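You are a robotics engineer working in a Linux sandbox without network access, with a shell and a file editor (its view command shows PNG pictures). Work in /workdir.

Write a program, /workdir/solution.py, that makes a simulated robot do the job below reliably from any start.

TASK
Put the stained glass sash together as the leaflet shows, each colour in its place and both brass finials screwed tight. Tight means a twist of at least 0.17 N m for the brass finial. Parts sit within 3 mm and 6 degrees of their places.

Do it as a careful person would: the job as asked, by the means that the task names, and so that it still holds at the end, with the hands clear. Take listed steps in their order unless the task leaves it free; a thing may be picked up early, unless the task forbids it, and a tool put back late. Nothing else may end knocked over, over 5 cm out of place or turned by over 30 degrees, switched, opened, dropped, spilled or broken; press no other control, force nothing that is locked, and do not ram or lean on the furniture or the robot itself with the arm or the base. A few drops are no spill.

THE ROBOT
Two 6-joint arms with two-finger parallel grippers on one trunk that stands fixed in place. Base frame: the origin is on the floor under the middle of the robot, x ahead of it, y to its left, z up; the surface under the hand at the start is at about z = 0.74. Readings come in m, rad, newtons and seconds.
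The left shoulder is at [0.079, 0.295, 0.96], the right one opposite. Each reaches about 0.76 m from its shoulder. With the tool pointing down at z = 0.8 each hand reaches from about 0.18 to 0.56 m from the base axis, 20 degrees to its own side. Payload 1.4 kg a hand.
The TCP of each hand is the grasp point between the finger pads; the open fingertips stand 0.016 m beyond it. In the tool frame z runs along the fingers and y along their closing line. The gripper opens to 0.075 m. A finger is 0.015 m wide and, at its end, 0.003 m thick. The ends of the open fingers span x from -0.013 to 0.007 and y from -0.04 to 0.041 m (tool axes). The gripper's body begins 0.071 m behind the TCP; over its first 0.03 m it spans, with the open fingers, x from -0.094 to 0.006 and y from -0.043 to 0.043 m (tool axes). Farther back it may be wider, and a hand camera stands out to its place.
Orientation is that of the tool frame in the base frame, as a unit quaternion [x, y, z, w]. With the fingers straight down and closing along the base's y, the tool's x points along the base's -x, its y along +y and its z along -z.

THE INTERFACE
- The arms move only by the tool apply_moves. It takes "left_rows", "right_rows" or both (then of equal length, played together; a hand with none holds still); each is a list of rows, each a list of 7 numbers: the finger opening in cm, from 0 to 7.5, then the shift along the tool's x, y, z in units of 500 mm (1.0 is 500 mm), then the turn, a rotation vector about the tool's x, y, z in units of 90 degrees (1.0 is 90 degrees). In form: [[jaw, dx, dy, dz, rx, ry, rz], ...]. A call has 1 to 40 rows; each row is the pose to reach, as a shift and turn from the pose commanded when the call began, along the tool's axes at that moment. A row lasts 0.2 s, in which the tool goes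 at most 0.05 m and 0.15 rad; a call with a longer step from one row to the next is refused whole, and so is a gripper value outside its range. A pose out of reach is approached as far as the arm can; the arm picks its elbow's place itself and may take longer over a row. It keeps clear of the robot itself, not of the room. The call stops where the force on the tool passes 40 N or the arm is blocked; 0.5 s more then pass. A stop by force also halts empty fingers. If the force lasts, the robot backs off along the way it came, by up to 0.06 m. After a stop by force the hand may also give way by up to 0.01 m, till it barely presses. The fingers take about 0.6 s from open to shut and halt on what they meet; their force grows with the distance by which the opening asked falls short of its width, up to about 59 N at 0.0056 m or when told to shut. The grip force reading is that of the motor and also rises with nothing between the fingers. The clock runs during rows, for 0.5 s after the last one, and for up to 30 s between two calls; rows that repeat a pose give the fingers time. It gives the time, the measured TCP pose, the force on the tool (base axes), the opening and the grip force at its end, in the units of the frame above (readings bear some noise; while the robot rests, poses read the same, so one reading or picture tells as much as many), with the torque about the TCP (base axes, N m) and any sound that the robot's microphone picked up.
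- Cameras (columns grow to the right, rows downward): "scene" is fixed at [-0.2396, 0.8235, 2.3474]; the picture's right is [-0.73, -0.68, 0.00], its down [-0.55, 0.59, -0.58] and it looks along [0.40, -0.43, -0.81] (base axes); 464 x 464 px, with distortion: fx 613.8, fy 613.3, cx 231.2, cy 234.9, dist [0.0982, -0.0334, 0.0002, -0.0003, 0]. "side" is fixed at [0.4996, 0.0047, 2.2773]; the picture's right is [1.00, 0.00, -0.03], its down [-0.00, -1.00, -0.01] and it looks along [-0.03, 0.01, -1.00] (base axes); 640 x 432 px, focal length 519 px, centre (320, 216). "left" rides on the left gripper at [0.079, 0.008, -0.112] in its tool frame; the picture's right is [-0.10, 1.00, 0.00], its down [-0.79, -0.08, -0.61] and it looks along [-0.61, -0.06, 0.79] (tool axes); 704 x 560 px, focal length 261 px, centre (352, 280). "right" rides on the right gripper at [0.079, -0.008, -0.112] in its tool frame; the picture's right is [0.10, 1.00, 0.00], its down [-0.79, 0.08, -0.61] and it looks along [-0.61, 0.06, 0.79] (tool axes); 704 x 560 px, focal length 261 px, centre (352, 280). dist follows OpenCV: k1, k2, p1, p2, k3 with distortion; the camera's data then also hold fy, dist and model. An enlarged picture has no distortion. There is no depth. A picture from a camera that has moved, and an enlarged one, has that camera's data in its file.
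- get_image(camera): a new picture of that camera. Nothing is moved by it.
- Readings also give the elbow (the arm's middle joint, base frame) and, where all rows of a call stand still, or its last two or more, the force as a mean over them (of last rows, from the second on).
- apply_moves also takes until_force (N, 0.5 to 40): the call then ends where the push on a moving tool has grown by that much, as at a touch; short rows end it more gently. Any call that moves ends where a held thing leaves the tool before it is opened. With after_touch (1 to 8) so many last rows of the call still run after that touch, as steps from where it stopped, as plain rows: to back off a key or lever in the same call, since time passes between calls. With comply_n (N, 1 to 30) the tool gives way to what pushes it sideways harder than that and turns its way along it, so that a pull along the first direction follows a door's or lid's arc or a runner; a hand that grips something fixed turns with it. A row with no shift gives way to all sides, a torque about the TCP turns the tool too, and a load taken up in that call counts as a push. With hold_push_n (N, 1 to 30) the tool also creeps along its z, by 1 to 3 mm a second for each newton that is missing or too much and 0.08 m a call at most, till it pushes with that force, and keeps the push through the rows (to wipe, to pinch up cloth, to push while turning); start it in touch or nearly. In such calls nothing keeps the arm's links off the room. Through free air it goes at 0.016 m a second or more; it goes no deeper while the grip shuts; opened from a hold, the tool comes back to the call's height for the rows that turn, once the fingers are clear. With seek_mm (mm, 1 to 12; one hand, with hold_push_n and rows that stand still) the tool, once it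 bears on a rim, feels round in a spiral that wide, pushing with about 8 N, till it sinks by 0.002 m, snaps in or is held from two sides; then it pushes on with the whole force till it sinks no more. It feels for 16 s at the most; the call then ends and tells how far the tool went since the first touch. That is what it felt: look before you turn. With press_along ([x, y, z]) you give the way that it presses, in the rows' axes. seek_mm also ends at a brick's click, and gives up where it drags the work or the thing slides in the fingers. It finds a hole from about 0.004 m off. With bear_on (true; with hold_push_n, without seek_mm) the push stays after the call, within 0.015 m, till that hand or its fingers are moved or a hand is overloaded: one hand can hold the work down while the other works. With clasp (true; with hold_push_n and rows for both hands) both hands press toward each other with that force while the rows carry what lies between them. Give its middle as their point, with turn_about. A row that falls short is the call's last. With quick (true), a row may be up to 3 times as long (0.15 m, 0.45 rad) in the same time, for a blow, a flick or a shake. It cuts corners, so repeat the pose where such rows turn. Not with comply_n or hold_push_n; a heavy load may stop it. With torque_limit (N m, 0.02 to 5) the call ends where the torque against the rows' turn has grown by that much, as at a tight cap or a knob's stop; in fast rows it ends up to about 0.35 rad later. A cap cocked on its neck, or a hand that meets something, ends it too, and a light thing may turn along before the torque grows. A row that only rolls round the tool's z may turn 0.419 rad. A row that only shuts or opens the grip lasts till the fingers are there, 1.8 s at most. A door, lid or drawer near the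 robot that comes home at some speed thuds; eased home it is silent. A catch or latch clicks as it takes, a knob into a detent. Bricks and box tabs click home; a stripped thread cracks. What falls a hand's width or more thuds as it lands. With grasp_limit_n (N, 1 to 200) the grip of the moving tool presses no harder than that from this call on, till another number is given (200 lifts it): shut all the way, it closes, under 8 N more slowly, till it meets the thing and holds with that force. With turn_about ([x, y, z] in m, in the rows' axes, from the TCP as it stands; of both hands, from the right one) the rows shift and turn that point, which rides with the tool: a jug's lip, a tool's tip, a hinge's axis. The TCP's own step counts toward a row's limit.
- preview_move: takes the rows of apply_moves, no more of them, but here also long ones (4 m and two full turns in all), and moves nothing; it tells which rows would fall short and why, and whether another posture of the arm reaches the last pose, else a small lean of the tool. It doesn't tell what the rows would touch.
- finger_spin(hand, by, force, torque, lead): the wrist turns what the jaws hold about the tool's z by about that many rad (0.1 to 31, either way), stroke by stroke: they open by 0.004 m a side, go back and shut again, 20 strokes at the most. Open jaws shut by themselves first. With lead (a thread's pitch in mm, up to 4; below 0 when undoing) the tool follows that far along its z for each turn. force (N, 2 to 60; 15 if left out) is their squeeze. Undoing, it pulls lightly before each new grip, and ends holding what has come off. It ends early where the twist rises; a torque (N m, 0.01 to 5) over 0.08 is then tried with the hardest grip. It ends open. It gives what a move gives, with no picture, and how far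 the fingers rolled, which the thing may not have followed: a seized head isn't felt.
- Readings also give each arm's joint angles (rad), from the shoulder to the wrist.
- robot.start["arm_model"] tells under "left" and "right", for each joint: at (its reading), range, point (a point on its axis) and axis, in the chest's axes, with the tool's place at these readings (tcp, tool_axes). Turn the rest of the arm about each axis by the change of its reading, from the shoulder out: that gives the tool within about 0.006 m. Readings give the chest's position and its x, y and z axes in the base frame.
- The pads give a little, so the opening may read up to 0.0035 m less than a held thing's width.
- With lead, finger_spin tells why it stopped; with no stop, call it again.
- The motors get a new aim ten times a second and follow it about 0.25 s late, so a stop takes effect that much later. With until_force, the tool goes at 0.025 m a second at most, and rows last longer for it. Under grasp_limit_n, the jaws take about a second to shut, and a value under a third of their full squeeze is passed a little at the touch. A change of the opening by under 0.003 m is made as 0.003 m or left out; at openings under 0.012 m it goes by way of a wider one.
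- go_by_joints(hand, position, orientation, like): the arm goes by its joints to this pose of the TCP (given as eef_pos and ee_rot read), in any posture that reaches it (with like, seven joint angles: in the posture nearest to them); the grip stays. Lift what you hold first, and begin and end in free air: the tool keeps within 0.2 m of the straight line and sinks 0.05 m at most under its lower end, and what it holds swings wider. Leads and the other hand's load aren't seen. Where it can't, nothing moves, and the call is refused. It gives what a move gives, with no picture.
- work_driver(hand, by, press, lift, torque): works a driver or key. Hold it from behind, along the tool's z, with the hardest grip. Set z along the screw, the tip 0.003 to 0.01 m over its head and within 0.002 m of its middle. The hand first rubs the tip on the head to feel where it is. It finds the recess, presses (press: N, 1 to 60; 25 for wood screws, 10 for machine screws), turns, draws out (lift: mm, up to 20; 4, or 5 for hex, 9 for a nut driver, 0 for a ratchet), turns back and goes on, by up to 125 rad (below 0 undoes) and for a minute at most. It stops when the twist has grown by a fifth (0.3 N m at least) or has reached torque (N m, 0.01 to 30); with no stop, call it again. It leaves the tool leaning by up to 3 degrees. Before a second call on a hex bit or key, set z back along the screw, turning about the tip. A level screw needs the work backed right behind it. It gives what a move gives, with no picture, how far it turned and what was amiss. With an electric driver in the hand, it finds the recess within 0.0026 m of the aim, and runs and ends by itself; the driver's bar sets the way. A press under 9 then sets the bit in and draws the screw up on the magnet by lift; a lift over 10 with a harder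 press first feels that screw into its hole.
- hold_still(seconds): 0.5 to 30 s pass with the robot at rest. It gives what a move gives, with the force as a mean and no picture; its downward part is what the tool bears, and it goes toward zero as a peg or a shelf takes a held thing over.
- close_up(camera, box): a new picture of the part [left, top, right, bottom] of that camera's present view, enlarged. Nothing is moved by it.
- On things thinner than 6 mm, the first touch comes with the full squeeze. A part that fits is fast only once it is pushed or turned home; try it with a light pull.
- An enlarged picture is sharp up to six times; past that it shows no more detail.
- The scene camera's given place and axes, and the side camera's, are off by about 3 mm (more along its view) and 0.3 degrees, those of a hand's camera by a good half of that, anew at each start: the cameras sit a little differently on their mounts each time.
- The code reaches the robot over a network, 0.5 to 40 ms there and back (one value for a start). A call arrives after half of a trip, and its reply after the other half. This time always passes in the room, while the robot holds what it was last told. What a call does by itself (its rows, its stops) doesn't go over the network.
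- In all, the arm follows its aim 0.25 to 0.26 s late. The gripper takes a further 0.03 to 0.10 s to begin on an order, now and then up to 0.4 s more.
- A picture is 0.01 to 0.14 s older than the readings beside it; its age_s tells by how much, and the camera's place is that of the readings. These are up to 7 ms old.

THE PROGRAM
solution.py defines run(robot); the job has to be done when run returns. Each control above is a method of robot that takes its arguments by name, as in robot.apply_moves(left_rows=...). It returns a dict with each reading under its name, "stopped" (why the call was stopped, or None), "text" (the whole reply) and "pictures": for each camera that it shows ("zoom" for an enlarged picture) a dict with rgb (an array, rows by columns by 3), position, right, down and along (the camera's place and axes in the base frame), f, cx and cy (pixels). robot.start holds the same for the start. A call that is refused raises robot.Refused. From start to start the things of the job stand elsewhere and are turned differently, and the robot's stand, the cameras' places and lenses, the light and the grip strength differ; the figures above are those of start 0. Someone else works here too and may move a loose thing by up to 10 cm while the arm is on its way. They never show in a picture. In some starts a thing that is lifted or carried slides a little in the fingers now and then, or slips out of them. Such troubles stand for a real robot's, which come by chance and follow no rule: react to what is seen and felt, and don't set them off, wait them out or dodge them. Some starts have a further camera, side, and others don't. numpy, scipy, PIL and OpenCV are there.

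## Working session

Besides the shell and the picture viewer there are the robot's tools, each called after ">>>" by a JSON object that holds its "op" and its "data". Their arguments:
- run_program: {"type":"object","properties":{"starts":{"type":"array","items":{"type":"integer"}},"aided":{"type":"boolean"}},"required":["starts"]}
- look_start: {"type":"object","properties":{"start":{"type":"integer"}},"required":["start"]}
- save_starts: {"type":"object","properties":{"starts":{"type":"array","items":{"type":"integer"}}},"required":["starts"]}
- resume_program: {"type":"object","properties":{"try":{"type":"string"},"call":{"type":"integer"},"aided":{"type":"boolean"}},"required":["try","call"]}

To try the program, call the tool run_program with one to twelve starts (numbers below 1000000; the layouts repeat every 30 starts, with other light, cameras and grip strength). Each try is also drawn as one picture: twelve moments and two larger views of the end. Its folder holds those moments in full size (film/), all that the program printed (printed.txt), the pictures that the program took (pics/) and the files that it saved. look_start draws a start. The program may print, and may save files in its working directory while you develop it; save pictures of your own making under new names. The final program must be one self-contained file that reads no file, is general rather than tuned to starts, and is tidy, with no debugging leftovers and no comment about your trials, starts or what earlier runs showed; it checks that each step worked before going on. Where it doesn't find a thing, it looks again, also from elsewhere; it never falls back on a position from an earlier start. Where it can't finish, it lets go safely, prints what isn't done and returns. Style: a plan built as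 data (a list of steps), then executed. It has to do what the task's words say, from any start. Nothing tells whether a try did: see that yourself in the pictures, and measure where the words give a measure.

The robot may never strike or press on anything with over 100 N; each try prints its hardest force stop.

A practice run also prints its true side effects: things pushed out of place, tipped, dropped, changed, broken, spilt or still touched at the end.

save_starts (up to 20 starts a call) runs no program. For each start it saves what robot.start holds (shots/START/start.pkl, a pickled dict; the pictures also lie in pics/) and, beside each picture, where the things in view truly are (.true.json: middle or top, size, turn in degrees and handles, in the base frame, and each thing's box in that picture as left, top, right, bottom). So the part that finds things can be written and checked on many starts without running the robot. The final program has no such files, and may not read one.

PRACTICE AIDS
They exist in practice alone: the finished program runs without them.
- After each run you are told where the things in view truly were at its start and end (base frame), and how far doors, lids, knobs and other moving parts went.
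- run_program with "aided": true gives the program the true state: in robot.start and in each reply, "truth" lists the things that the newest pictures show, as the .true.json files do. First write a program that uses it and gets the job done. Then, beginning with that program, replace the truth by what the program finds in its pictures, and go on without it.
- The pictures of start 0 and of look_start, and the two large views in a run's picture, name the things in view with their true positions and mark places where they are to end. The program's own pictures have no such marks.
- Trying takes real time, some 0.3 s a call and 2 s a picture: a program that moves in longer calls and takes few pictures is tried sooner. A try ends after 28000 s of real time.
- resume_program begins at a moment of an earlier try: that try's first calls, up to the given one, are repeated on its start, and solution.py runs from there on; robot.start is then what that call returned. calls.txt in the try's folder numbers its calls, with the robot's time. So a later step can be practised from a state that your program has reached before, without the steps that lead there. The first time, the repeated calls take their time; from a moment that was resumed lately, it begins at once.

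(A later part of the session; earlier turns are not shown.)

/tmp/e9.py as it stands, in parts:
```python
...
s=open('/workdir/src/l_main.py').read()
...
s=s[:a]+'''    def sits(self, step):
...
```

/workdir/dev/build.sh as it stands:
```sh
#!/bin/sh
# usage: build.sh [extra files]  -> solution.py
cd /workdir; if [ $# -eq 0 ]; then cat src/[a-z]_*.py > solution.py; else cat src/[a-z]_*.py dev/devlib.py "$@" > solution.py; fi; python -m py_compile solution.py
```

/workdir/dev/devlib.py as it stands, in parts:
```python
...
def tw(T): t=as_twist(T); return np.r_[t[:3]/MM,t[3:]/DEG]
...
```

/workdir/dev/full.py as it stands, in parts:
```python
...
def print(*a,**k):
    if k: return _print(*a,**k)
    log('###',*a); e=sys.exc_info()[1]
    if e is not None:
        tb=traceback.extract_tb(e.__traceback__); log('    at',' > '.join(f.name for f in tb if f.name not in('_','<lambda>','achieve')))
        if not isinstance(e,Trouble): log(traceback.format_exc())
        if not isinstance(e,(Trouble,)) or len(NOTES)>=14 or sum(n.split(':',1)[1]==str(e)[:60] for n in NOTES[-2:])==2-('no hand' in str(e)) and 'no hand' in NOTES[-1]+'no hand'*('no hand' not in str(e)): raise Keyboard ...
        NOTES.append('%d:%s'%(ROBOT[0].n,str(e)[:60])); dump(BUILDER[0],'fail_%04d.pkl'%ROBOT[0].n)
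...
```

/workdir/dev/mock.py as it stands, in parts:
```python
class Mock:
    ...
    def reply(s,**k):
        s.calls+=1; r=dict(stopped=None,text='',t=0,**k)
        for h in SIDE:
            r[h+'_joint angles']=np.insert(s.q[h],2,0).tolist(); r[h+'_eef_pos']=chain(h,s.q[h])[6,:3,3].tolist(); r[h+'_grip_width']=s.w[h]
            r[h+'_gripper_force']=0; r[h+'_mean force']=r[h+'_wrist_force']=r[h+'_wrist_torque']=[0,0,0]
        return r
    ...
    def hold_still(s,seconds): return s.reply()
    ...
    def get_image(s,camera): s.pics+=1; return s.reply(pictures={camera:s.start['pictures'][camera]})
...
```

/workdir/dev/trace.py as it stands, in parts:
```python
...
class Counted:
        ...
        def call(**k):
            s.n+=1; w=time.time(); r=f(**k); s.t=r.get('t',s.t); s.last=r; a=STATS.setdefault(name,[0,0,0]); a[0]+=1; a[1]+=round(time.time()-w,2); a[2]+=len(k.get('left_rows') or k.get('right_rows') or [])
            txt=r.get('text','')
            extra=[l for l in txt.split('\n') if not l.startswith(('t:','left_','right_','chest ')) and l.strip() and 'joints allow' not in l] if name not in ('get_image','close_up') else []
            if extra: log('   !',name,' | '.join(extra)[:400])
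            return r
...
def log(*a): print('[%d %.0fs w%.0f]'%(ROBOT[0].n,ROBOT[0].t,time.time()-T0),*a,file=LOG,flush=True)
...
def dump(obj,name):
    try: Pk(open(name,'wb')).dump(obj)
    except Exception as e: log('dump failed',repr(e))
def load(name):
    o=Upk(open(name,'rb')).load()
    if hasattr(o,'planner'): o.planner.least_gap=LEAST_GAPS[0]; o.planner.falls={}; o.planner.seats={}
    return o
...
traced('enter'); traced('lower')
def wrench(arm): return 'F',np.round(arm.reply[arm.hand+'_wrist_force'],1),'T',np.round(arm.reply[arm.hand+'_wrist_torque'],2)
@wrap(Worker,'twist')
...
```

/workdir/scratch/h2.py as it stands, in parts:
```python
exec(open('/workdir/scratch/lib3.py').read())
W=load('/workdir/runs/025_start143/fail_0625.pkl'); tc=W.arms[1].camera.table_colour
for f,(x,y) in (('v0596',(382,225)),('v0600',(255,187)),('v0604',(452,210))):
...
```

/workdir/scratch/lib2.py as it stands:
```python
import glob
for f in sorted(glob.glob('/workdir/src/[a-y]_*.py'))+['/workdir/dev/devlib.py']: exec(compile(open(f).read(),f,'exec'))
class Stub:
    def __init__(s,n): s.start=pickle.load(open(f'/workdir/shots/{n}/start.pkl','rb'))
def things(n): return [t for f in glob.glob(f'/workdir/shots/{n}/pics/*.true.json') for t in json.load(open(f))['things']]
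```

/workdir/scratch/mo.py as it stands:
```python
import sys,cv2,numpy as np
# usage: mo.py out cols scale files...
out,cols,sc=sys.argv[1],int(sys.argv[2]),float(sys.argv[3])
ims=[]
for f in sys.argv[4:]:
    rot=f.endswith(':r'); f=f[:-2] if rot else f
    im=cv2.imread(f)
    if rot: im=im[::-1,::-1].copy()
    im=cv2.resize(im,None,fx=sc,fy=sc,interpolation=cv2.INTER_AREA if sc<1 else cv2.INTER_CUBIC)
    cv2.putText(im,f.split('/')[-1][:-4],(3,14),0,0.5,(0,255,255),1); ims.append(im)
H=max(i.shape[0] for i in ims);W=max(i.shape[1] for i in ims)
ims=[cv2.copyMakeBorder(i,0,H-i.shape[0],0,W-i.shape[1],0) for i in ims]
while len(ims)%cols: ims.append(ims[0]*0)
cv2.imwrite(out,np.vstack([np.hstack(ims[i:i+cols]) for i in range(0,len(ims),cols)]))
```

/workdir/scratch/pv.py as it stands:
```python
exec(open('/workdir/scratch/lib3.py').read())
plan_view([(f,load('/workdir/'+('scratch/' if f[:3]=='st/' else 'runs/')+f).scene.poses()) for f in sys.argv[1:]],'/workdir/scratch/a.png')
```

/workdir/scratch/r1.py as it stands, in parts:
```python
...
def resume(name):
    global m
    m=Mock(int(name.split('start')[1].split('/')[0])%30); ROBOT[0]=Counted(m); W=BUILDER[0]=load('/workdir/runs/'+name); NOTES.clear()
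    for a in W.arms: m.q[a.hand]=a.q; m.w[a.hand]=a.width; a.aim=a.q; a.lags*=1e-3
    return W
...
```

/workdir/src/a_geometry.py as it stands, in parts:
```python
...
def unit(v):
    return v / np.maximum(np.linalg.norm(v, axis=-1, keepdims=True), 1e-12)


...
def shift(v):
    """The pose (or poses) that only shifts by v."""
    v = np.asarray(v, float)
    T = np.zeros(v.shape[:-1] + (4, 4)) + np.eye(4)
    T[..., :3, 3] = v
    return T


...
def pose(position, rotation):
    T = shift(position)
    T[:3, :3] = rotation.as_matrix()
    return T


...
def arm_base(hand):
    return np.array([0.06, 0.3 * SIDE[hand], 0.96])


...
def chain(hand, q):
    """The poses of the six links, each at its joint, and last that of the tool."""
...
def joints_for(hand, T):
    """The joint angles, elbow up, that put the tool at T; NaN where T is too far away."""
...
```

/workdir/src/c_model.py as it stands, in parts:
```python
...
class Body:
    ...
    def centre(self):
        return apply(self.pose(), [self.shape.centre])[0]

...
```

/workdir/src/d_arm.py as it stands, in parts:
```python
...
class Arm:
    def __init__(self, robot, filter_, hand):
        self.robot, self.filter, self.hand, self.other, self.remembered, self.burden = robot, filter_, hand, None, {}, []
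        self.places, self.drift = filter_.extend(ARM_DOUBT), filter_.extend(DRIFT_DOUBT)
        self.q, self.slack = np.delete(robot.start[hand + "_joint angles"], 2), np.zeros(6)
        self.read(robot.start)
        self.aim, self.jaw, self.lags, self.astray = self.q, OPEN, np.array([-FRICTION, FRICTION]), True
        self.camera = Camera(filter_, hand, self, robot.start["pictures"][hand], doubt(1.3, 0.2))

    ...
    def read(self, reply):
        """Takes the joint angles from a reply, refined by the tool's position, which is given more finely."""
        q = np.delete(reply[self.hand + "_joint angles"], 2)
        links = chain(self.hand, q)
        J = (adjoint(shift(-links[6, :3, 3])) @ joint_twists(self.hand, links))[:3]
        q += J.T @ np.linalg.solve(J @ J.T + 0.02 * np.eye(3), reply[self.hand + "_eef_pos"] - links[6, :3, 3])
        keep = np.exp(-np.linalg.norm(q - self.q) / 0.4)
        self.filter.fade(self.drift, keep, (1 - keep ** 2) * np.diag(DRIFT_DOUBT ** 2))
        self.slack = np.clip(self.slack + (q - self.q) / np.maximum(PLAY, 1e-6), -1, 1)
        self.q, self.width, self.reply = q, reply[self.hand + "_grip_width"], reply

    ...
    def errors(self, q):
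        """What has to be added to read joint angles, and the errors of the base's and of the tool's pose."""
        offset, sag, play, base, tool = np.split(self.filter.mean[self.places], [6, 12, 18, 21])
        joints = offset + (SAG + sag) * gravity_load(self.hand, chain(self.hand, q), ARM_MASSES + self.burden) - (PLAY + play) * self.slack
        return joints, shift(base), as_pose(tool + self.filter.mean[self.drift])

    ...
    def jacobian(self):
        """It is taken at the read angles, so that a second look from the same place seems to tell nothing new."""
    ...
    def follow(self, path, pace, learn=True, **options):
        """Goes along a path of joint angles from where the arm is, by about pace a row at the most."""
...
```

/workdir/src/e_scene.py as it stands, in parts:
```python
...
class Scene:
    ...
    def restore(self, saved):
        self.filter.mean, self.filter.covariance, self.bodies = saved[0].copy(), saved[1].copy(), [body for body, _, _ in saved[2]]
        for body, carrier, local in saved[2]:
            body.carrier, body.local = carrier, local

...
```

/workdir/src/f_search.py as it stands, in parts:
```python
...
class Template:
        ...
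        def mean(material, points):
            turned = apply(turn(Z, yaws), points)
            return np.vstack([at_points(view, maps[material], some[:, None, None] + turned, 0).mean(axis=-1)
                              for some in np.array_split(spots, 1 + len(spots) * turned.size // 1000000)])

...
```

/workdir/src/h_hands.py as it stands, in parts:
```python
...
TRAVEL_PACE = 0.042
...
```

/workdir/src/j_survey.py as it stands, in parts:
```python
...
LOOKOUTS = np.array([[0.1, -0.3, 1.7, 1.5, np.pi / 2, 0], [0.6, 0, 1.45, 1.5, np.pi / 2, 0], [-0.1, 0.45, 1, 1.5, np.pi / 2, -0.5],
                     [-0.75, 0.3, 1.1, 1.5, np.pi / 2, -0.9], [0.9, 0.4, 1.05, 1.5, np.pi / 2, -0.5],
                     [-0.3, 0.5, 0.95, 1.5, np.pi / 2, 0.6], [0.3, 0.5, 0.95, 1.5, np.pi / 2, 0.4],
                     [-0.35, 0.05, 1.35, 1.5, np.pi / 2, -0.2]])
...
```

View /workdir/scratch/a.png

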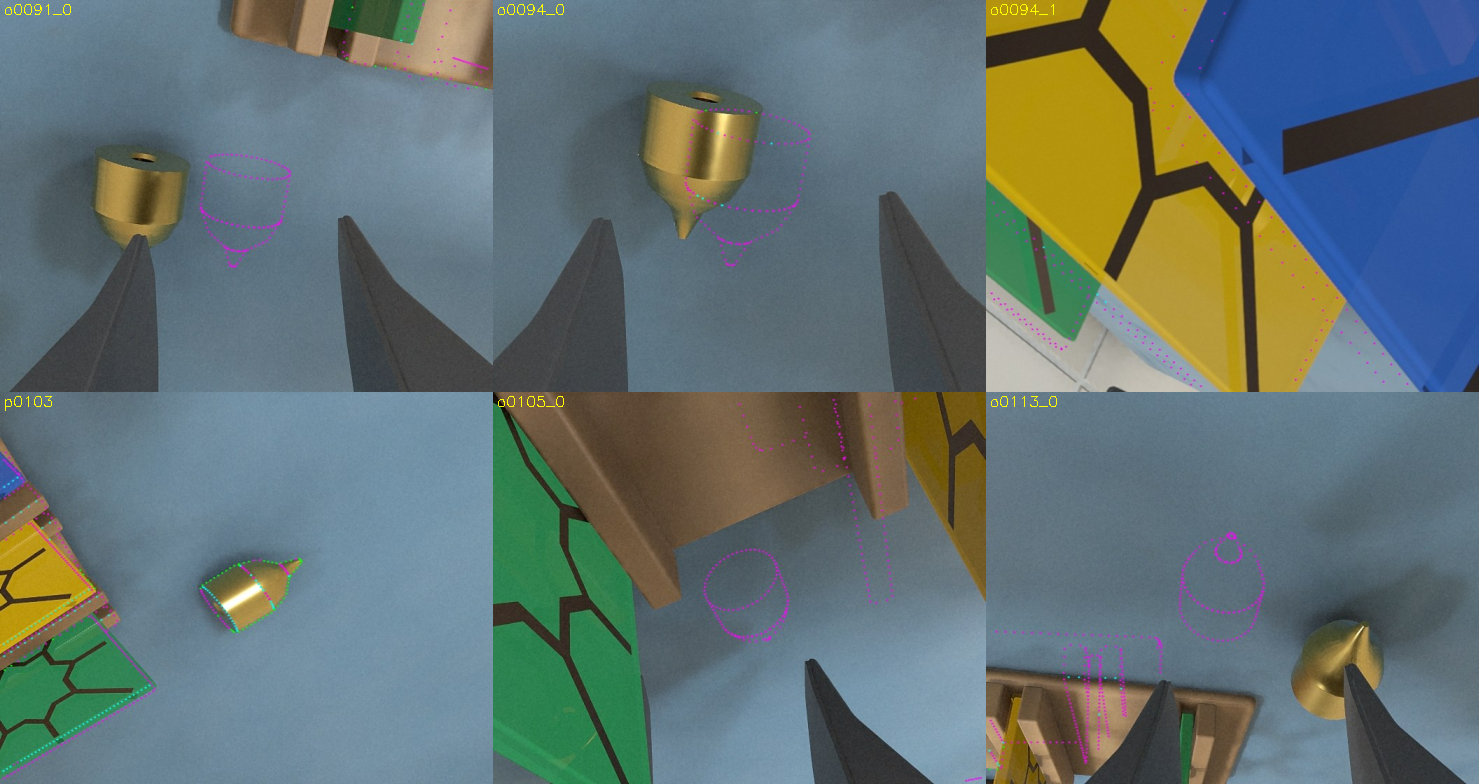

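```bash
cd /workdir && sed -n 86,114p runs/026_start169/calls.txt | cut -c1-260; ls runs/026_start169/pics | tail -30; cat scratch/lib3.py
```

```text
86 164.1 s apply_moves
87 165.0 s apply_moves
88 166.5 s apply_moves
89 166.5 s close_up
90 171.3 s apply_moves
91 171.3 s close_up
92 182.1 s apply_moves
93 182.1 s close_up
94 182.2 s close_up
95 192.8 s apply_moves
96 197.2 s apply_moves
97 197.2 s get_image
98 200.6 s apply_moves
99 200.6 s get_image
100 203.7 s apply_moves
101 203.8 s get_image
102 204.8 s close_up
103 206.0 s close_up
104 213.8 s apply_moves
105 213.8 s close_up
106 217.2 s apply_moves
107 221.9 s apply_moves
108 221.9 s close_up
109 221.9 s close_up
110 228.5 s apply_moves
111 234.5 s apply_moves
112 238.5 s apply_moves
113 238.5 s close_up
093_zoom.json
093_zoom.png
101_zoom.json
101_zoom.png
107_zoom.json
107_zoom.png
110_zoom.json
110_zoom.png
113_zoom.json
113_zoom.png
114_zoom.json
114_zoom.png
118_left.json
118_left.png
120_right.json
120_right.png
123_left.json
123_left.png
124_zoom.json
124_zoom.png
125_zoom.json
125_zoom.png
127_zoom.json
127_zoom.png
131_zoom.json
131_zoom.png
132_zoom.json
132_zoom.png
137_zoom.json
137_zoom.png
exec(open('/workdir/scratch/lib2.py').read()); os.makedirs('/tmp/mock',exist_ok=True); os.chdir('/tmp/mock')
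exec(compile(open('/workdir/dev/trace.py').read(),'trace','exec'))
class Dummy: n=0;t=0
ROBOT[0]=Dummy()
```

```bash
cd /workdir && cat > scratch/d5.py <<'E'
exec(open('/workdir/scratch/lib3.py').read())
for f in sys.argv[1:]:
    scene,saved,bodies,views=load('/workdir/runs/'+f); scene.restore(saved); print(f)
    for v in views:
        a=v.camera.carrier
        print(a, 'q',a.q.round(3),'aim',a.aim.round(3),'slack',a.slack.round(1)); print('   err',(a.errors(a.q)[0]*1000).round(1),'base',tw(a.errors(a.q)[1])[:3].round(1),'tool',tw(a.errors(a.q)[2]).round(1)); 
        print('   ',a.reply[a.hand+'_joint angles'],a.reply[a.hand+'_eef_pos'],chain(a.hand,a.q)[6,:3,3],a.reply[a.hand+'_wrist_force'],a.reply['text'][-200:].replace('\n','|'))
        print('   model',a.pose()[:3,3],'sd',np.sqrt(np.diag(a.jacobian()@scene.filter.covariance@a.jacobian().T)).round(4), 'body',bodies[0].centre())
        print('   mean', (scene.filter.mean[a.places]*1000).round(1))
E
python scratch/d5.py 026_start169/loc_0091.pkl 026_start169/loc_0094.pkl 026_start169/loc_0105.pkl 026_start169/loc_0113.pkl 026_start172/loc_0059.pkl 026_start172/loc_0110.pkl; cat runs/026_start169/pics/127_zoom.json; cat runs/026_start169/printed.txt | tail -30 | cut -c1-200
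```

```text
026_start169/loc_0091.pkl
left hand q [-0.24  1.23  0.56  1.23  1.38  1.71] aim [-0.24  1.26  0.51  1.26  1.37  1.72] slack [ 1.  1. -1.  1. -1.  1.]
   err [-4.1 10.8  1.8 75.2 11.6 38.3] base [ 0.8 -1.  -5.2] tool [-0.6 -0.5  2.2 -0.1 -0.1 -0.2]
    [-0.243, 1.232, 0.0, 0.555, 1.234, 1.382, 1.71] [0.616, 0.3619, 0.8267] [0.62 0.36 0.83] [-3.6, -1.4, 0.6] ght_elbow: [0.2349, -0.3671, 1.1642]|left joints allow a turn about the tool's z of: [0.0, -0.175]|chest position: [-0.0, -0.0001, 0.96]|chest axes: [[1.0, 0.0, 0.0], [0.0, 1.0, 0.0], [0.0, 0.0, 1.0]]
   model [0.6  0.36 0.81] sd [0.01 0.01 0.01 0.01 0.01 0.01] body [0.6  0.36 0.75]
   mean [-1.2 -3.3 -6.5 73.4  9.5 39.3  0.  -0.4 -0.3  3.2  0.3 -0.   0.4  0.   0.   0.   0.  -0.   0.8 -1.  -5.2 -0.6 -0.5  2.2 -1.3 -1.4 -3.1]
026_start169/loc_0094.pkl
left hand q [-0.24  1.23  0.55  1.24  1.38  1.71] aim [-0.24  1.26  0.51  1.26  1.37  1.72] slack [ 1.  1. -1.  1. -1.  1.]
   err [-4.1 10.8  1.8 75.2 11.6 38.3] base [ 0.8 -1.  -5.2] tool [-0.6 -0.5  2.2 -0.1 -0.1 -0.2]
    [-0.243, 1.234, 0.0, 0.552, 1.239, 1.382, 1.71] [0.616, 0.3611, 0.827] [0.62 0.36 0.83] [-6.6, -1.4, -0.5] ght_elbow: [0.19, -0.076, 1.0719]|right joints allow a turn about the tool's z of: [2.443, -1.571]|chest position: [-0.0, -0.0001, 0.96]|chest axes: [[1.0, 0.0, 0.0], [0.0, 1.0, 0.0], [0.0, 0.0, 1.0]]
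   model [0.6  0.36 0.81] sd [0.01 0.01 0.01 0.01 0.01 0.01] body [0.6  0.36 0.75]
   mean [-1.2 -3.3 -6.5 73.4  9.5 39.3  0.  -0.4 -0.3  3.2  0.3 -0.   0.4  0.   0.   0.   0.  -0.   0.8 -1.  -5.2 -0.6 -0.5  2.2 -1.3 -1.4 -3.1]
right hand q [ 1.04  1.13  1.07 -0.41  1.84 -0.42] aim [ 1.05  1.15  1.08 -0.42  1.83 -0.43] slack [ 1.  1. -1. -1.  1. -1.]
   err [  7.   -0.2  10.3  34.5 -12.6  39.3] base [-4.7 -3.7 -1. ] tool [ 1.4  0.   0.7 -0.1  0.   0.2]
    [1.044, 1.133, 0.0, 1.068, -0.405, 1.841, -0.421] [0.4685, 0.2801, 0.8856] [0.47 0.28 0.89] [0.4, -0.7, 2.3] ght_elbow: [0.19, -0.076, 1.0719]|right joints allow a turn about the tool's z of: [2.443, -1.571]|chest position: [-0.0, -0.0001, 0.96]|chest axes: [[1.0, 0.0, 0.0], [0.0, 1.0, 0.0], [0.0, 0.0, 1.0]]
   model [0.46 0.28 0.87] sd [0.01 0.01 0.   0.01 0.01 0.01] body [0.6  0.36 0.75]
   mean [  9.2 -12.3  -0.4  23.1 -11.   38.3   0.   -0.5  -0.1   0.4   0.5   0.   -0.3   0.    0.    0.    0.   -0.   -4.7  -3.7  -1.    1.4   0.    0.7  -0.9   0.2   3.2]
026_start169/loc_0105.pkl
left hand q [-0.02  1.24  0.49  1.22  1.99  1.37] aim [-0.03  1.28  0.44  1.25  2.    1.38] slack [-1.  1. -1. -1.  1.  1.]
   err [ 1.2 12.8 -1.8 78.5  6.3 38.2] base [ 0.4 -0.7 -5.2] tool [-0.4 -0.7  2.2 -0.1 -0.1 -0.2]
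    [-0.021, 1.243, 0.0, 0.487, 1.215, 1.99, 1.367] [0.6197, 0.3404, 0.8252] [0.62 0.34 0.83] [-10.6, -1.0, -0.6] |right_elbow: [0.001, -0.306, 1.212]|left joints allow a turn about the tool's z of: [0.0, -0.524]|chest position: [-0.0, -0.0001, 0.96]|chest axes: [[1.0, 0.0, 0.0], [0.0, 1.0, 0.0], [0.0, 0.0, 1.0]]
   model [0.6  0.34 0.81] sd [0.01 0.01 0.01 0.01 0.01 0.01] body [0.6  0.37 0.75]
   mean [ -1.4   0.6 -10.4  75.6   9.2  39.2   0.   -0.5  -0.3   3.4   0.3  -0.    0.2   0.    0.    0.    0.1  -0.    0.4  -0.7  -5.2  -0.4  -0.7   2.2  -2.4  -1.7  -3.1]
026_start169/loc_0113.pkl
left hand q [-0.23  1.22  0.56  1.14  1.05 -1.41] aim [-0.22  1.23  0.56  1.15  1.04 -1.41] slack [ 1.  1. -1. -1. -1. -1.]
   err [-9.   5.6  4.9 84.5 10.1 35.6] base [-0.7 -1.3 -3.1] tool [-3.4 -0.1  5.1 -0.3 -0.3 -0.2]
    [-0.225, 1.222, 0.0, 0.559, 1.138, 1.051, -1.408] [0.6221, 0.3825, 0.8228] [0.62 0.38 0.82] [-6.8, -1.6, -2.0] ight_elbow: [0.0549, -0.2959, 1.2231]|left joints allow a turn about the tool's z of: [0.524, 0.0]|chest position: [-0.0, -0.0001, 0.96]|chest axes: [[1.0, 0.0, 0.0], [0.0, 1.0, 0.0], [0.0, 0.0, 1.0]]
   model [0.6  0.38 0.81] sd [0.01 0.01 0.01 0.01 0.01 0.01] body [0.6  0.37 0.75]
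   mean [-6.1 -8.5 -3.2 81.6  7.  34.6  0.  -0.4 -0.4  2.  -1.5 -0.   0.6  0.   0.   0.   0.2  0.  -0.7 -1.3 -3.1 -3.4 -0.1  5.1 -4.9 -4.5 -2.9]
026_start172/loc_0059.pkl
left hand q [ 0.45  1.25  0.59  1.13  1.52 -1.85] aim [ 0.45  1.2   0.64  1.09  1.52 -1.85] slack [-1. -1.  1. -1. -1. -1.]
   err [-28.3   2.7  21.8  42.   -5.1 -71.4] base [ 3.  -0.3  0.5] tool [-1.5 -3.5 -2.7  0.  -0.2  0.5]
    [0.449, 1.244, 0.0, 0.586, 1.133, 1.522, -1.848] [0.5948, 0.0811, 0.8031] [0.59 0.08 0.8 ] [9.4, -5.4, -0.5] ht_elbow: [0.2001, -0.4028, 1.1749]|left joints allow a turn about the tool's z of: [0.175, -0.175]|chest position: [-0.0, 0.0001, 0.96]|chest axes: [[1.0, 0.0, 0.0], [0.0, 1.0, 0.0], [0.0, 0.0, 1.0]]
   model [0.59 0.1  0.8 ] sd [0.01 0.01 0.   0.01 0.01 0.01] body [0.6  0.1  0.75]
   mean [-31.2  -1.1  11.7  39.9  -6.4 -72.4   0.   -1.2  -0.    1.   -0.1   0.    0.5   0.    0.    0.   -0.2  -0.    3.   -0.3   0.5  -1.6  -3.   -2.1   2.3  -5.    7.3]
026_start172/loc_0110.pkl
left hand q [ 0.43  1.3   0.59  1.05  1.52 -1.88] aim [ 0.43  1.38  0.46  1.09  1.53 -1.89] slack [ 1.  1. -1. -1.  1. -1.]
   err [-37.    3.1  34.8  31.4  -2.8 -77.1] base [ 1.1 -1.9  1.2] tool [-3.5  1.1 -4.4 -0.2 -0.1  0.2]
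    [0.433, 1.302, 0.0, 0.593, 1.051, 1.518, -1.876] [0.6054, 0.0844, 0.7737] [0.61 0.08 0.77] [6.6, -2.1, 1.3] [0.0549, -0.2959, 1.2231]|left joints allow a turn about the tool's z of: [0.175, -0.175]|chest position: [-0.0001, 0.0001, 0.96]|chest axes: [[1.0, 0.0, 0.0001], [0.0, 1.0, 0.0], [-0.0001, 0.0, 1.0]]
   model [0.6  0.1  0.77] sd [0.   0.01 0.   0.01 0.   0.01] body [0.61 0.1  0.75]
   mean [-33.9  -2.5  23.6  29.4  -1.6 -78.2   0.   -1.1   0.2  -1.2  -0.3   0.    0.7   0.    0.    0.    0.1   0.1   1.1  -1.9   1.2  -2.7   1.3  -4.6  -0.3  -4.5   6.1]
{"position": [0.5851, 0.2251, 0.8917], "right": [-0.9656, 0.2505, -0.069], "down": [0.0505, 0.4413, 0.8959], "along": [0.2549, 0.8617, -0.4388], "f": 748.5, "cx": 333.3, "cy": 505.4, "age_s": 0.034}done 1 of 19 troubles 3 ['Lost("the finial isn\'t where it was")']
```

```bash
cd /workdir && cat > scratch/d6.py <<'E'
exec(open('/workdir/scratch/lib3.py').read())
import json
np.set_printoptions(precision=4,suppress=True,linewidth=200)
for f,j in (('loc_0091',110),('loc_0094',113),('loc_0105',127),('loc_0113',137)):
    scene,saved,bodies,views=load('/workdir/runs/026_start169/%s.pkl'%f); scene.restore(saved)
    v=views[0]; a=v.camera.carrier; C=chain(a.hand,a.q)[6]@v.camera.local
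    d=json.load(open('/workdir/runs/026_start169/pics/%d_zoom.json'%j)); print(f,C[:3,3],C[:3,2],d,v.f,v.middle)
    print([ (str(b),b.centre().round(3)) for b in scene.bodies if b.carrier is None])
E
python scratch/d6.py; python scratch/mo.py scratch/a.png 3 0.7 runs/026_start169/pics/{110,113,127,131,132,137}_zoom.png; ls shots/19/ shots/19/pics
```

```text
loc_0091 [0.618  0.3045 0.9524] [-0.0319  0.4581 -0.8883] {'position': [0.6189, 0.3041, 0.9521], 'right': [-0.9535, -0.2803, -0.1105], 'down': [-0.2996, 0.8429, 0.447], 'along': [-0.0322, 0.4593, -0.8877], 'f': 884.6, 'cx': 350.3, 'cy': 454.8, 'age_s': 0.035} 884.6 [349.8 454.3]
[('frame', array([0.463, 0.016, 0.837])), ('rack', array([0.51 , 0.257, 0.75 ])), ('rack', array([ 0.478, -0.291,  0.75 ])), ('head rail', array([0.399, 0.561, 0.75 ])), ('cross bar', array([ 0.55 , -0.149,  0.747])), ('cross bar', array([ 0.419, -0.441,  0.747])), ('cross bar', array([0.401, 0.482, 0.747])), ('finial', array([ 0.35 , -0.195,  0.753])), ('finial', array([0.601, 0.365, 0.753])), ('block', array([0.332, 0.323, 0.751])), ('leaflet', array([ 0.771, -0.378,  0.877]))]
loc_0094 [0.618  0.3038 0.9527] [-0.0326  0.4575 -0.8886] {'position': [0.619, 0.3036, 0.9525], 'right': [-0.9538, -0.2794, -0.1103], 'down': [-0.2988, 0.8434, 0.4467], 'along': [-0.0319, 0.459, -0.8879], 'f': 1236.9, 'cx': 366.2, 'cy': 479.3, 'age_s': 0.04} 1236.9 [365.7 478.8]
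[('frame', array([0.463, 0.016, 0.837])), ('rack', array([0.51 , 0.257, 0.75 ])), ('rack', array([ 0.478, -0.291,  0.75 ])), ('head rail', array([0.399, 0.561, 0.75 ])), ('cross bar', array([ 0.55 , -0.149,  0.747])), ('cross bar', array([ 0.419, -0.441,  0.747])), ('cross bar', array([0.401, 0.482, 0.747])), ('finial', array([ 0.35 , -0.195,  0.753])), ('finial', array([0.601, 0.365, 0.753])), ('block', array([0.332, 0.323, 0.751])), ('leaflet', array([ 0.771, -0.378,  0.877]))]
loc_0105 [0.5847 0.2246 0.8921] [ 0.2533  0.8619 -0.4394] {'position': [0.5851, 0.2251, 0.8917], 'right': [-0.9656, 0.2505, -0.069], 'down': [0.0505, 0.4413, 0.8959], 'along': [0.2549, 0.8617, -0.4388], 'f': 748.5, 'cx': 333.3, 'cy': 505.4, 'age_s': 0.034} 748.5 [332.8 504.9]
[('frame', array([0.462, 0.017, 0.837])), ('rack', array([0.51 , 0.257, 0.75 ])), ('rack', array([ 0.478, -0.291,  0.75 ])), ('head rail', array([0.399, 0.561, 0.75 ])), ('cross bar', array([ 0.55 , -0.149,  0.747])), ('cross bar', array([ 0.419, -0.442,  0.747])), ('cross bar', array([0.401, 0.483, 0.747])), ('finial', array([ 0.349, -0.194,  0.753])), ('block', array([0.331, 0.324, 0.751])), ('leaflet', array([ 0.771, -0.378,  0.877])), ('finial', array([0.597, 0.365, 0.752]))]
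loc_0113 [0.5768 0.5001 0.8795] [ 0.328  -0.8716 -0.3643] {'position': [0.5771, 0.5002, 0.8788], 'right': [0.9428, 0.2747, 0.1888], 'down': [-0.0645, -0.4053, 0.9119], 'along': [0.327, -0.872, -0.3644], 'f': 797.6, 'cx': 391.8, 'cy': 520.2, 'age_s': 0.052} 797.6 [391.3 519.7]
[('frame', array([0.462, 0.017, 0.837])), ('rack', array([0.51 , 0.257, 0.75 ])), ('rack', array([ 0.478, -0.291,  0.75 ])), ('head rail', array([0.399, 0.561, 0.75 ])), ('cross bar', array([ 0.55 , -0.149,  0.747])), ('cross bar', array([ 0.419, -0.442,  0.747])), ('cross bar', array([0.401, 0.483, 0.747])), ('finial', array([ 0.349, -0.195,  0.753])), ('block', array([0.331, 0.323, 0.751])), ('leaflet', array([ 0.771, -0.378,  0.877])), ('finial', array([0.597, 0.365, 0.752]))]
shots/19/:
pics
start.pkl

shots/19/pics:
000_left.json
000_left.png
000_left.true.json
000_right.json
000_right.png
000_right.true.json
000_scene.json
000_scene.png
000_scene.true.json
000_side.json
000_side.png
000_side.true.json
```

View /workdir/scratch/a.png

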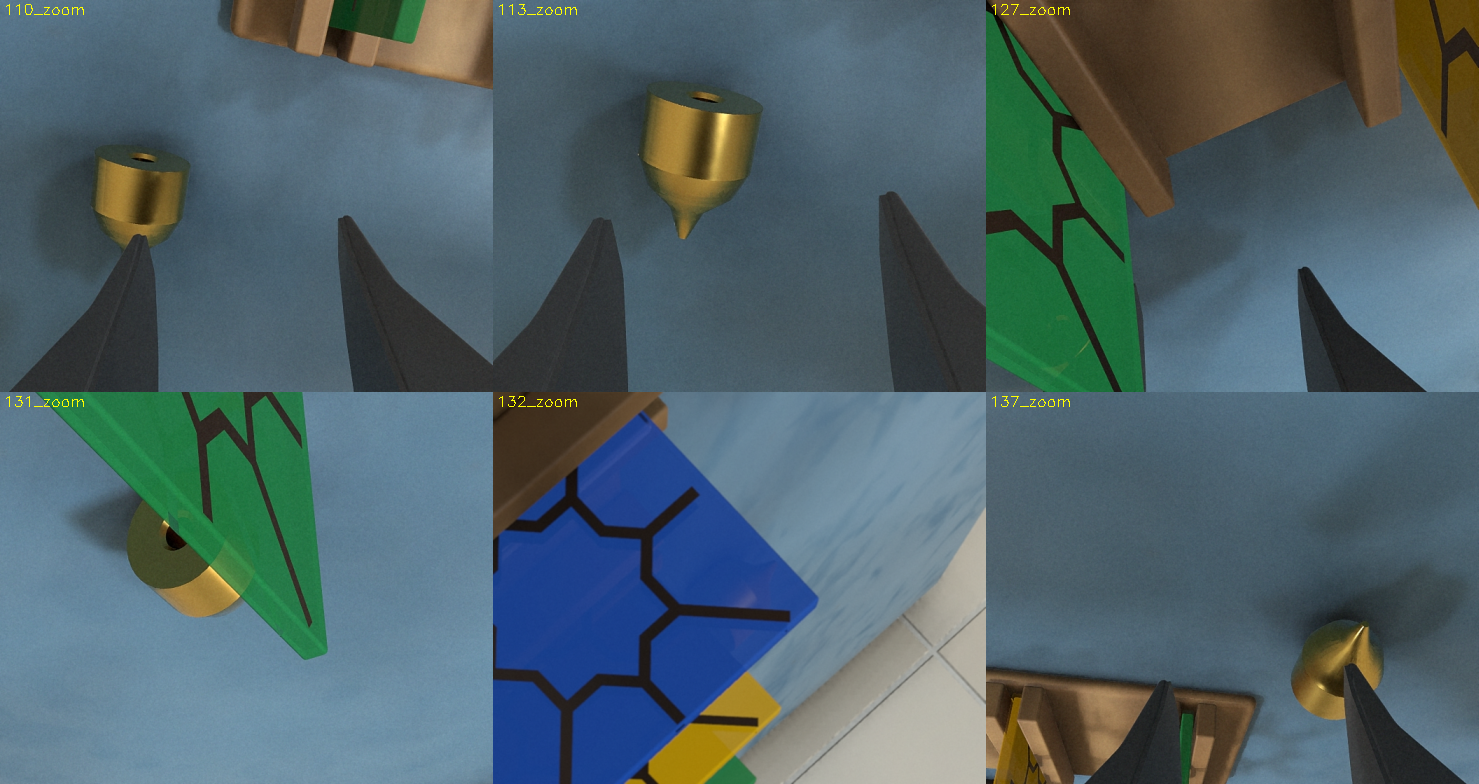

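```bash
cd /workdir && cat > solution.py <<'E'
import time, numpy as np, cv2
def run(robot):
    def show(r): print(r['t'], r['left_joint angles'], r['left_eef_pos'], r['left_wrist_force'], r['left_wrist_torque'], r['left_elbow'])
    show(robot.start); print(robot.start['text'])
    n=0
    for wait in (0,0,0,0.5,0.5,0.5,1,2,4,0):
        if wait: show(robot.hold_still(seconds=wait))
        r=robot.get_image(camera='left'); p=r['pictures']['left']; print('pic',n,p['position'],p.get('age_s'),r['text'][:200].replace('\n','|'))
        cv2.imwrite('q%d.jpg'%n,p['rgb'][...,::-1]); n+=1
E
```

```text
(no output)
```

>>> {"op": "resume_program", "data": {"try": "026_start169", "call": 90}}

```text
start 169: the program ran to its end; ended at 183 s after 16 calls; force stops 0; side effects: none; picture: runs/027_start169/film.png
truly, at the start (base frame, m): sash frame middle [0.479, 0.014, 0.837], turned -93.0 degrees; upright bar middle [0.323, 0.304, 0.828], turned -57.0 degrees; upright bar middle [0.382, 0.341, 0.828], turned -57.0 degrees; blue pane middle [0.47, 0.246, 0.778], turned -82.0 degrees; red pane middle [0.551, -0.29, 0.778], turned -87.0 degrees; blue pane middle [0.431, -0.296, 0.778], turned -87.0 degrees; yellow pane middle [0.491, -0.293, 0.778], turned -87.0 degrees; green pane middle [0.589, 0.262, 0.778], turned -82.0 degrees; yellow pane middle [0.53, 0.254, 0.778], turned -82.0 degrees; cross bar middle [0.563, -0.152, 0.747], turned 92.0 degrees; cross bar middle [0.381, -0.046, 0.747], turned -82.0 degrees; cross bar middle [0.251, -0.019, 0.747], turned -90.0 degrees; head rail middle [0.319, 0.019, 0.75], turned -84.0 degrees; brass finial middle [0.619, 0.36, 0.752], turned 106.0 degrees; brass finial middle [0.363, -0.195, 0.752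], turned -41.0 degrees; mullion block middle [0.352, 0.323, 0.751], turned -57.0 degrees
truly, at the end (base frame, m): sash frame middle [0.479, 0.014, 0.837], turned -93.0 degrees; upright bar middle [0.323, 0.304, 0.828], turned -57.0 degrees; upright bar middle [0.382, 0.341, 0.828], turned -57.0 degrees; blue pane middle [0.47, 0.246, 0.778], turned -82.0 degrees; red pane middle [0.551, -0.29, 0.778], turned -87.0 degrees; blue pane middle [0.431, -0.296, 0.778], turned -87.0 degrees; yellow pane middle [0.491, -0.293, 0.778], turned -87.0 degrees; green pane middle [0.589, 0.262, 0.778], turned -82.0 degrees; yellow pane middle [0.53, 0.254, 0.778], turned -82.0 degrees; cross bar middle [0.563, -0.152, 0.747], turned 92.0 degrees; cross bar middle [0.431, -0.444, 0.747], turned 161.0 degrees; cross bar middle [0.423, 0.481, 0.747], turned 19.0 degrees; head rail middle [0.424, 0.559, 0.75], turned 18.0 degrees; brass finial middle [0.619, 0.36, 0.752], turned 106.0 degrees; brass finial middle [0.363, -0.195, 0.752], turned -41.0 degrees; pane rack middle [0.53, 0.254, 0.75], turned -82.0 degrees
171.3 [-0.243, 1.232, 0.0, 0.555, 1.234, 1.382, 1.71] [0.616, 0.3617, 0.8268] [-4.4, -1.3, 0.7] [0.04, -0.03, -0.02] [0.3212, 0.3649, 1.0479]
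t: 171.3
left_eef_pos: [0.616, 0.3617, 0.8268]
left_ee_rot: [0.821, -0.56, 0.11, 0.019]
left_wrist_force: [-4.4, -1.3, 0.7]
left_wrist_torque: [0.04, -0.03, -0.02]
left_grip_width: 0.0433
left_gripper_force: 0.0
left_joint angles: [-0.243, 1.232, 0.0, 0.555, 1.234, 1.382, 1.71]
left_elbow: [0.3212, 0.3649, 1.0479]
right_eef_pos: [0.4454, -0.4525, 0.7963]
right_ee_rot: [0.144, 0.984, -0.025, 0.102]
right_wrist_force: [1.6, -0.7, -2.0]
right_wrist_torque: [0.0, 0.01, -0.03]
right_grip_width: 0.0358
right_gripper_force: 0.1
right_joint angles: [-0.367, 0.688, 0.0, 1.637, 0.607, 1.576, -0.077]
right_elbow: [0.2348, -0.3671, 1.1639]
left joints allow a turn about the tool's z of: [0.0, -0.175]
chest position: [-0.0, -0.0001, 0.96]
chest axes: [[1.0, 0.0, 0.0], [0.0, 1.0, 0.0], [0.0, 0.0, 1.0]]
pic 0 [0.619  0.3041 0.9523] 0.025 taken
pic 1 [0.6181 0.3039 0.9507] 0.052 taken
pic 2 [0.6179 0.3037 0.9499] 0.048 taken
172.4 [-0.243, 1.232, 0.0, 0.557, 1.236, 1.382, 1.71] [0.6153, 0.3616, 0.8259] [-9.2, -2.0, -0.9] [0.07, -0.06, -0.03] [0.3212, 0.3649, 1.0479]
pic 3 [0.6187 0.3039 0.9516] 0.045 taken
173.5 [-0.243, 1.232, 0.0, 0.557, 1.236, 1.382, 1.71] [0.6153, 0.3615, 0.826] [-8.9, -2.2, 0.0] [0.05, -0.04, -0.03] [0.3212, 0.3649, 1.0479]
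pic 4 [0.6187 0.3039 0.9517] 0.043 taken
174.5 [-0.243, 1.232, 0.0, 0.557, 1.236, 1.382, 1.71] [0.6154, 0.3615, 0.826] [-9.0, -2.5, -0.9] [0.02, -0.05, -0.01] [0.3212, 0.3649, 1.0479]
pic 5 [0.6187 0.3038 0.9517] 0.05 taken
176.0 [-0.243, 1.234, 0.0, 0.555, 1.236, 1.382, 1.71] [0.6155, 0.3614, 0.8261] [-8.8, -2.4, -0.7] [0.08, -0.07, -0.05] [0.3211, 0.3652, 1.047]
pic 6 [0.6188 0.3038 0.9518] 0.024 taken
178.6 [-0.243, 1.234, 0.0, 0.555, 1.237, 1.382, 1.71] [0.6157, 0.3614, 0.8262] [-8.8, -2.0, -0.3] [0.06, -0.06, -0.03] [0.3211, 0.3652, 1.047]
pic 7 [0.6189 0.3037 0.9519] 0.045 taken
183.1 [-0.243, 1.234, 0.0, 0.553, 1.237, 1.382, 1.71] [0.6159, 0.3612, 0.8264] [-7.8, -1.6, -0.5] [0.03, -0.06, -0.06] [0.3211, 0.3652, 1.047]
pic 8 [0.6188 0.3035 0.952 ] 0.02 taken
pic 9 [0.6188 0.3035 0.952 ] 0.04 taken
```

```bash
cd /workdir && python - <<'E'
import cv2,numpy as np
ims=[cv2.resize(cv2.imread('runs/027_start169/q%d.jpg'%i)[130:330,250:430],None,fx=1.6,fy=1.6) for i in range(10)]
cv2.imwrite('scratch/a.png',np.vstack([np.hstack(ims[:5]),np.hstack(ims[5:])]))
E
cat runs/027_start169/calls.txt | tail -18
```

```text
89 166.5 s close_up
90 171.3 s apply_moves
91 171.3 s get_image
92 171.4 s get_image
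93 171.4 s get_image
94 172.4 s hold_still
95 172.4 s get_image
96 173.5 s hold_still
97 173.5 s get_image
98 174.5 s hold_still
99 174.5 s get_image
100 176.0 s hold_still
101 176.0 s get_image
102 178.6 s hold_still
103 178.6 s get_image
104 183.1 s hold_still
105 183.1 s get_image
106 183.1 s get_image
```

View /workdir/scratch/a.png

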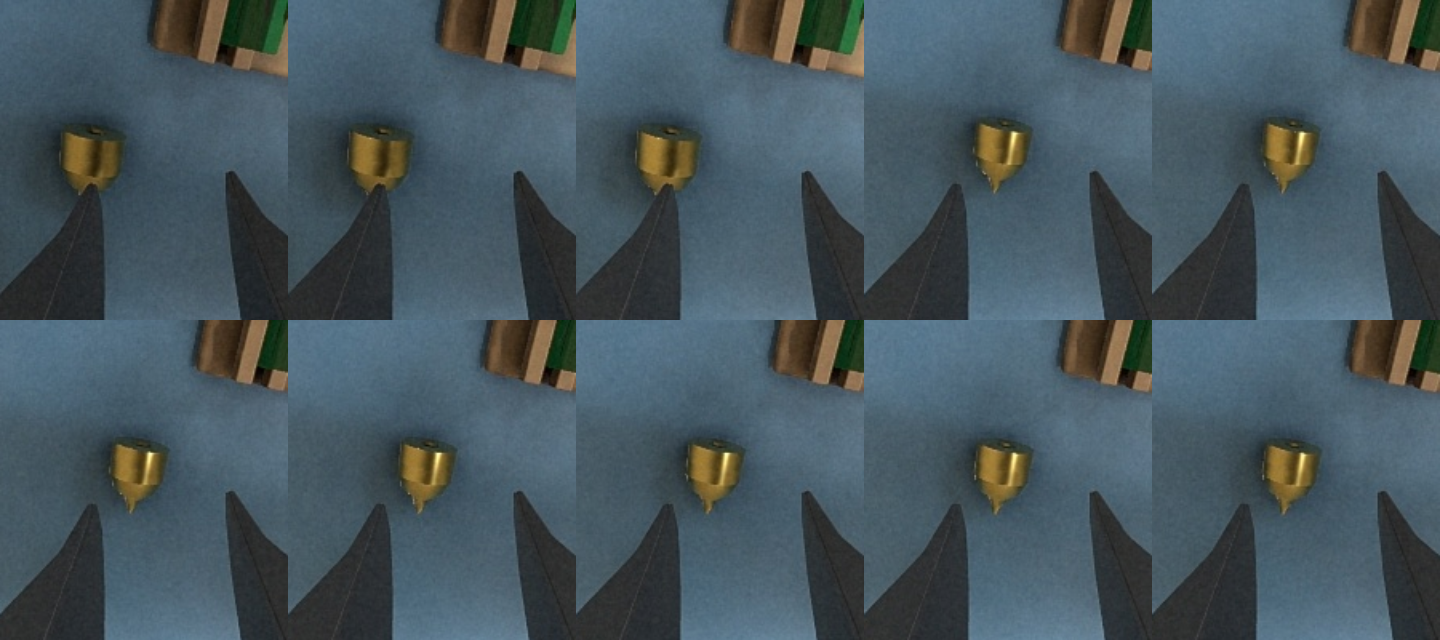

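```bash
cd /workdir && cat dev/devlib.py | head -60; cat > dev/ex13.py <<'E'
def run(robot):
    ROBOT[0]=robot=Counted(robot)
    W=load('/workdir/runs/026_start169/fail_0091.pkl'); arm=W.arms[0]; out=[]
    def snap(tag):
        r=robot.get_image(camera='left'); out.append((tag,arm.q.copy(),arm.aim.copy(),arm.slack.copy(),r['pictures']['left'])); log(tag,arm.q.round(3),(arm.aim-arm.q).round(3),np.round(r['pictures']['left']['position'],4),arm.reply['left_wrist_force'],arm.reply['text'][-120:].split('|')[0][:0])
    def three(tag):
        snap(tag+' now'); time.sleep(1); snap(tag+' sleep'); arm.call('hold_still',seconds=0.5); snap(tag+' hold')
    three('start')
    T0=chain('left',arm.aim)[6]; out_dir=unit(np.r_[T0[:2,3]-arm_base('left')[:2],0])
    def at(d): return joints_for('left',shift(d*out_dir+0.02*Z)@T0)
    for d in (-0.07,-0.05,-0.035,-0.025,-0.017,-0.011,-0.006,-0.003,-0.02,-0.04):
        q=at(d)
        if np.isnan(q).any(): continue
        try: arm.follow([q],0.012)
        except Trouble as e: log(e); arm.resume()
        three('d%.0f'%(d*1000))
    for d in (-0.035,-0.02,-0.012,-0.006):
        arm.follow([LOOKOUTS[0]],TRAVEL_PACE)
        arm.follow([at(d)],TRAVEL_PACE); three('far%.0f'%(d*1000))
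    pickle.dump(out,open('reach.pkl','wb'))
E
sh dev/build.sh dev/trace.py dev/ex13.py
```

```text
import pickle,time,json,glob,os,sys
np.set_printoptions(precision=2, suppress=True, linewidth=200)
def from_truth(scene,things):
    th={(t['name'],tuple(t['centre'])):t for t in things}
    racks=[]
    for t in th.values():
        T=shift([*t['centre'][:2],TABLE_Z])@turn(Z,t['yaw']*DEG)
        k={'sash frame':'frame','cross bar':'cross bar','head rail':'head rail','yellow pane':'rack','brass finial':'finial'}.get(t['name'])
        if k=='finial': T=T@shift([-.016,0,.012])@turn(Y,np.pi/2)
        if k: scene.add(k,None,T,table_doubt(T,1,1 if k!='finial' else 5))
    U=[t for t in th.values() if t['name']=='upright bar']
    T=shift([*np.mean([t['centre'][:2] for t in U],0),TABLE_Z])@turn(Z,U[0]['yaw']*DEG); blk=scene.add('block',None,T,table_doubt(T,1,1))
    for s in (-1,1): scene.add('upright',blk,shift([0,s*.035,.006]),doubt([.5,.5,.2],[.5,.5,1]))
    for t in th.values():
        if t['name'].endswith(' pane'):
            r=min(scene.all('rack'),key=lambda r:np.linalg.norm(r.centre()-t['centre'])); y=apply(inverse(r.pose()),[t['centre']])[0,1]
            scene.add(t['name'],r,shift([0,round(y/.06)*.06,.006]),doubt([1,.4,.2],[1.5,.1,.5]))
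def overlay(scene,view,name=None,bodies=None):
    im=np.clip(255*(view.rgb/255)**0.8,0,255).astype(np.uint8).copy()
    for b in bodies or scene.bodies:
        o=Outline(view,b,scene,True)
        if len(o.rows)<3: continue
        o.probe(FINEST); o.evidence(np.zeros(6))
        for p,w,sg in zip(o.pixels,o.weights,o.signed): cv2.circle(im,(int(p[0]*16),int(p[1]*16)),12,((0,255,0) if sg else (0,255,255)) if w>.25 else (255,0,255),-1,cv2.LINE_AA,4)
    if name: cv2.imwrite(name,im[...,::-1],[cv2.IMWRITE_JPEG_QUALITY,88] if name.endswith('jpg') else [])
    return im
def tw(T): t=as_twist(T); return np.r_[t[:3]/MM,t[3:]/DEG]
def plan_view(worlds,name,marks=()):
    ims=[]
    for title,world in worlds:
        im=np.full((420,620,3),255,np.uint8); P=lambda p:np.int32(np.c_[310-p[:,1]*500,420-(p[:,0]-.05)*500])
        for h in SIDE: cv2.circle(im,tuple(map(int,P(arm_base(h)[None])[0])),int(.53*500),(200,200,200),1)
        for b,T in world.items():
            c=tuple(map(int,COLOURS[b.shape.material][::-1])) if isinstance(b,Body) else (200,200,200)
            for h in b.shape.hulls: cv2.polylines(im,[cv2.convexHull(P(apply(T,h.points)))],True,(255,0,255) if b in marks else c,1)
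        cv2.putText(im,title,(5,15),0,.5,(0,0,0)); ims.append(im)
    while len(ims)%3: ims.append(ims[0]*0)
    cv2.imwrite(name,np.vstack([np.hstack(ims[i:i+3]) for i in range(0,len(ims),3)]))
```

>>> {"op": "resume_program", "data": {"try": "026_start169", "call": 90}}

```text
start 169: the program ran to its end; ended at 259 s after 78 calls; force stops 0; side effects: none; picture: runs/028_start169/film.png
truly, at the start (base frame, m): sash frame middle [0.479, 0.014, 0.837], turned -93.0 degrees; upright bar middle [0.323, 0.304, 0.828], turned -57.0 degrees; upright bar middle [0.382, 0.341, 0.828], turned -57.0 degrees; blue pane middle [0.47, 0.246, 0.778], turned -82.0 degrees; red pane middle [0.551, -0.29, 0.778], turned -87.0 degrees; blue pane middle [0.431, -0.296, 0.778], turned -87.0 degrees; yellow pane middle [0.491, -0.293, 0.778], turned -87.0 degrees; green pane middle [0.589, 0.262, 0.778], turned -82.0 degrees; yellow pane middle [0.53, 0.254, 0.778], turned -82.0 degrees; cross bar middle [0.563, -0.152, 0.747], turned 92.0 degrees; cross bar middle [0.381, -0.046, 0.747], turned -82.0 degrees; cross bar middle [0.251, -0.019, 0.747], turned -90.0 degrees; head rail middle [0.319, 0.019, 0.75], turned -84.0 degrees; brass finial middle [0.619, 0.36, 0.752], turned 106.0 degrees; brass finial middle [0.363, -0.195, 0.752], turned -41.0 degrees; mullion block middle [0.352, 0.323, 0.751], turned -57.0 degrees
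truly, at the end (base frame, m): sash frame middle [0.479, 0.014, 0.837], turned -93.0 degrees; upright bar middle [0.323, 0.304, 0.828], turned -57.0 degrees; upright bar middle [0.382, 0.341, 0.828], turned -57.0 degrees; blue pane middle [0.47, 0.246, 0.778], turned -82.0 degrees; red pane middle [0.551, -0.29, 0.778], turned -87.0 degrees; blue pane middle [0.431, -0.296, 0.778], turned -87.0 degrees; yellow pane middle [0.491, -0.293, 0.778], turned -87.0 degrees; green pane middle [0.589, 0.262, 0.778], turned -82.0 degrees; yellow pane middle [0.53, 0.254, 0.778], turned -82.0 degrees; cross bar middle [0.563, -0.152, 0.747], turned 92.0 degrees; cross bar middle [0.431, -0.444, 0.747], turned 161.0 degrees; cross bar middle [0.423, 0.481, 0.747], turned 19.0 degrees; head rail middle [0.424, 0.559, 0.75], turned 18.0 degrees; brass finial middle [0.619, 0.36, 0.752], turned 106.0 degrees; brass finial middle [0.363, -0.195, 0.752], turned -41.0 degrees; pane rack middle [0.53, 0.254, 0.75], turned -82.0 degrees
```

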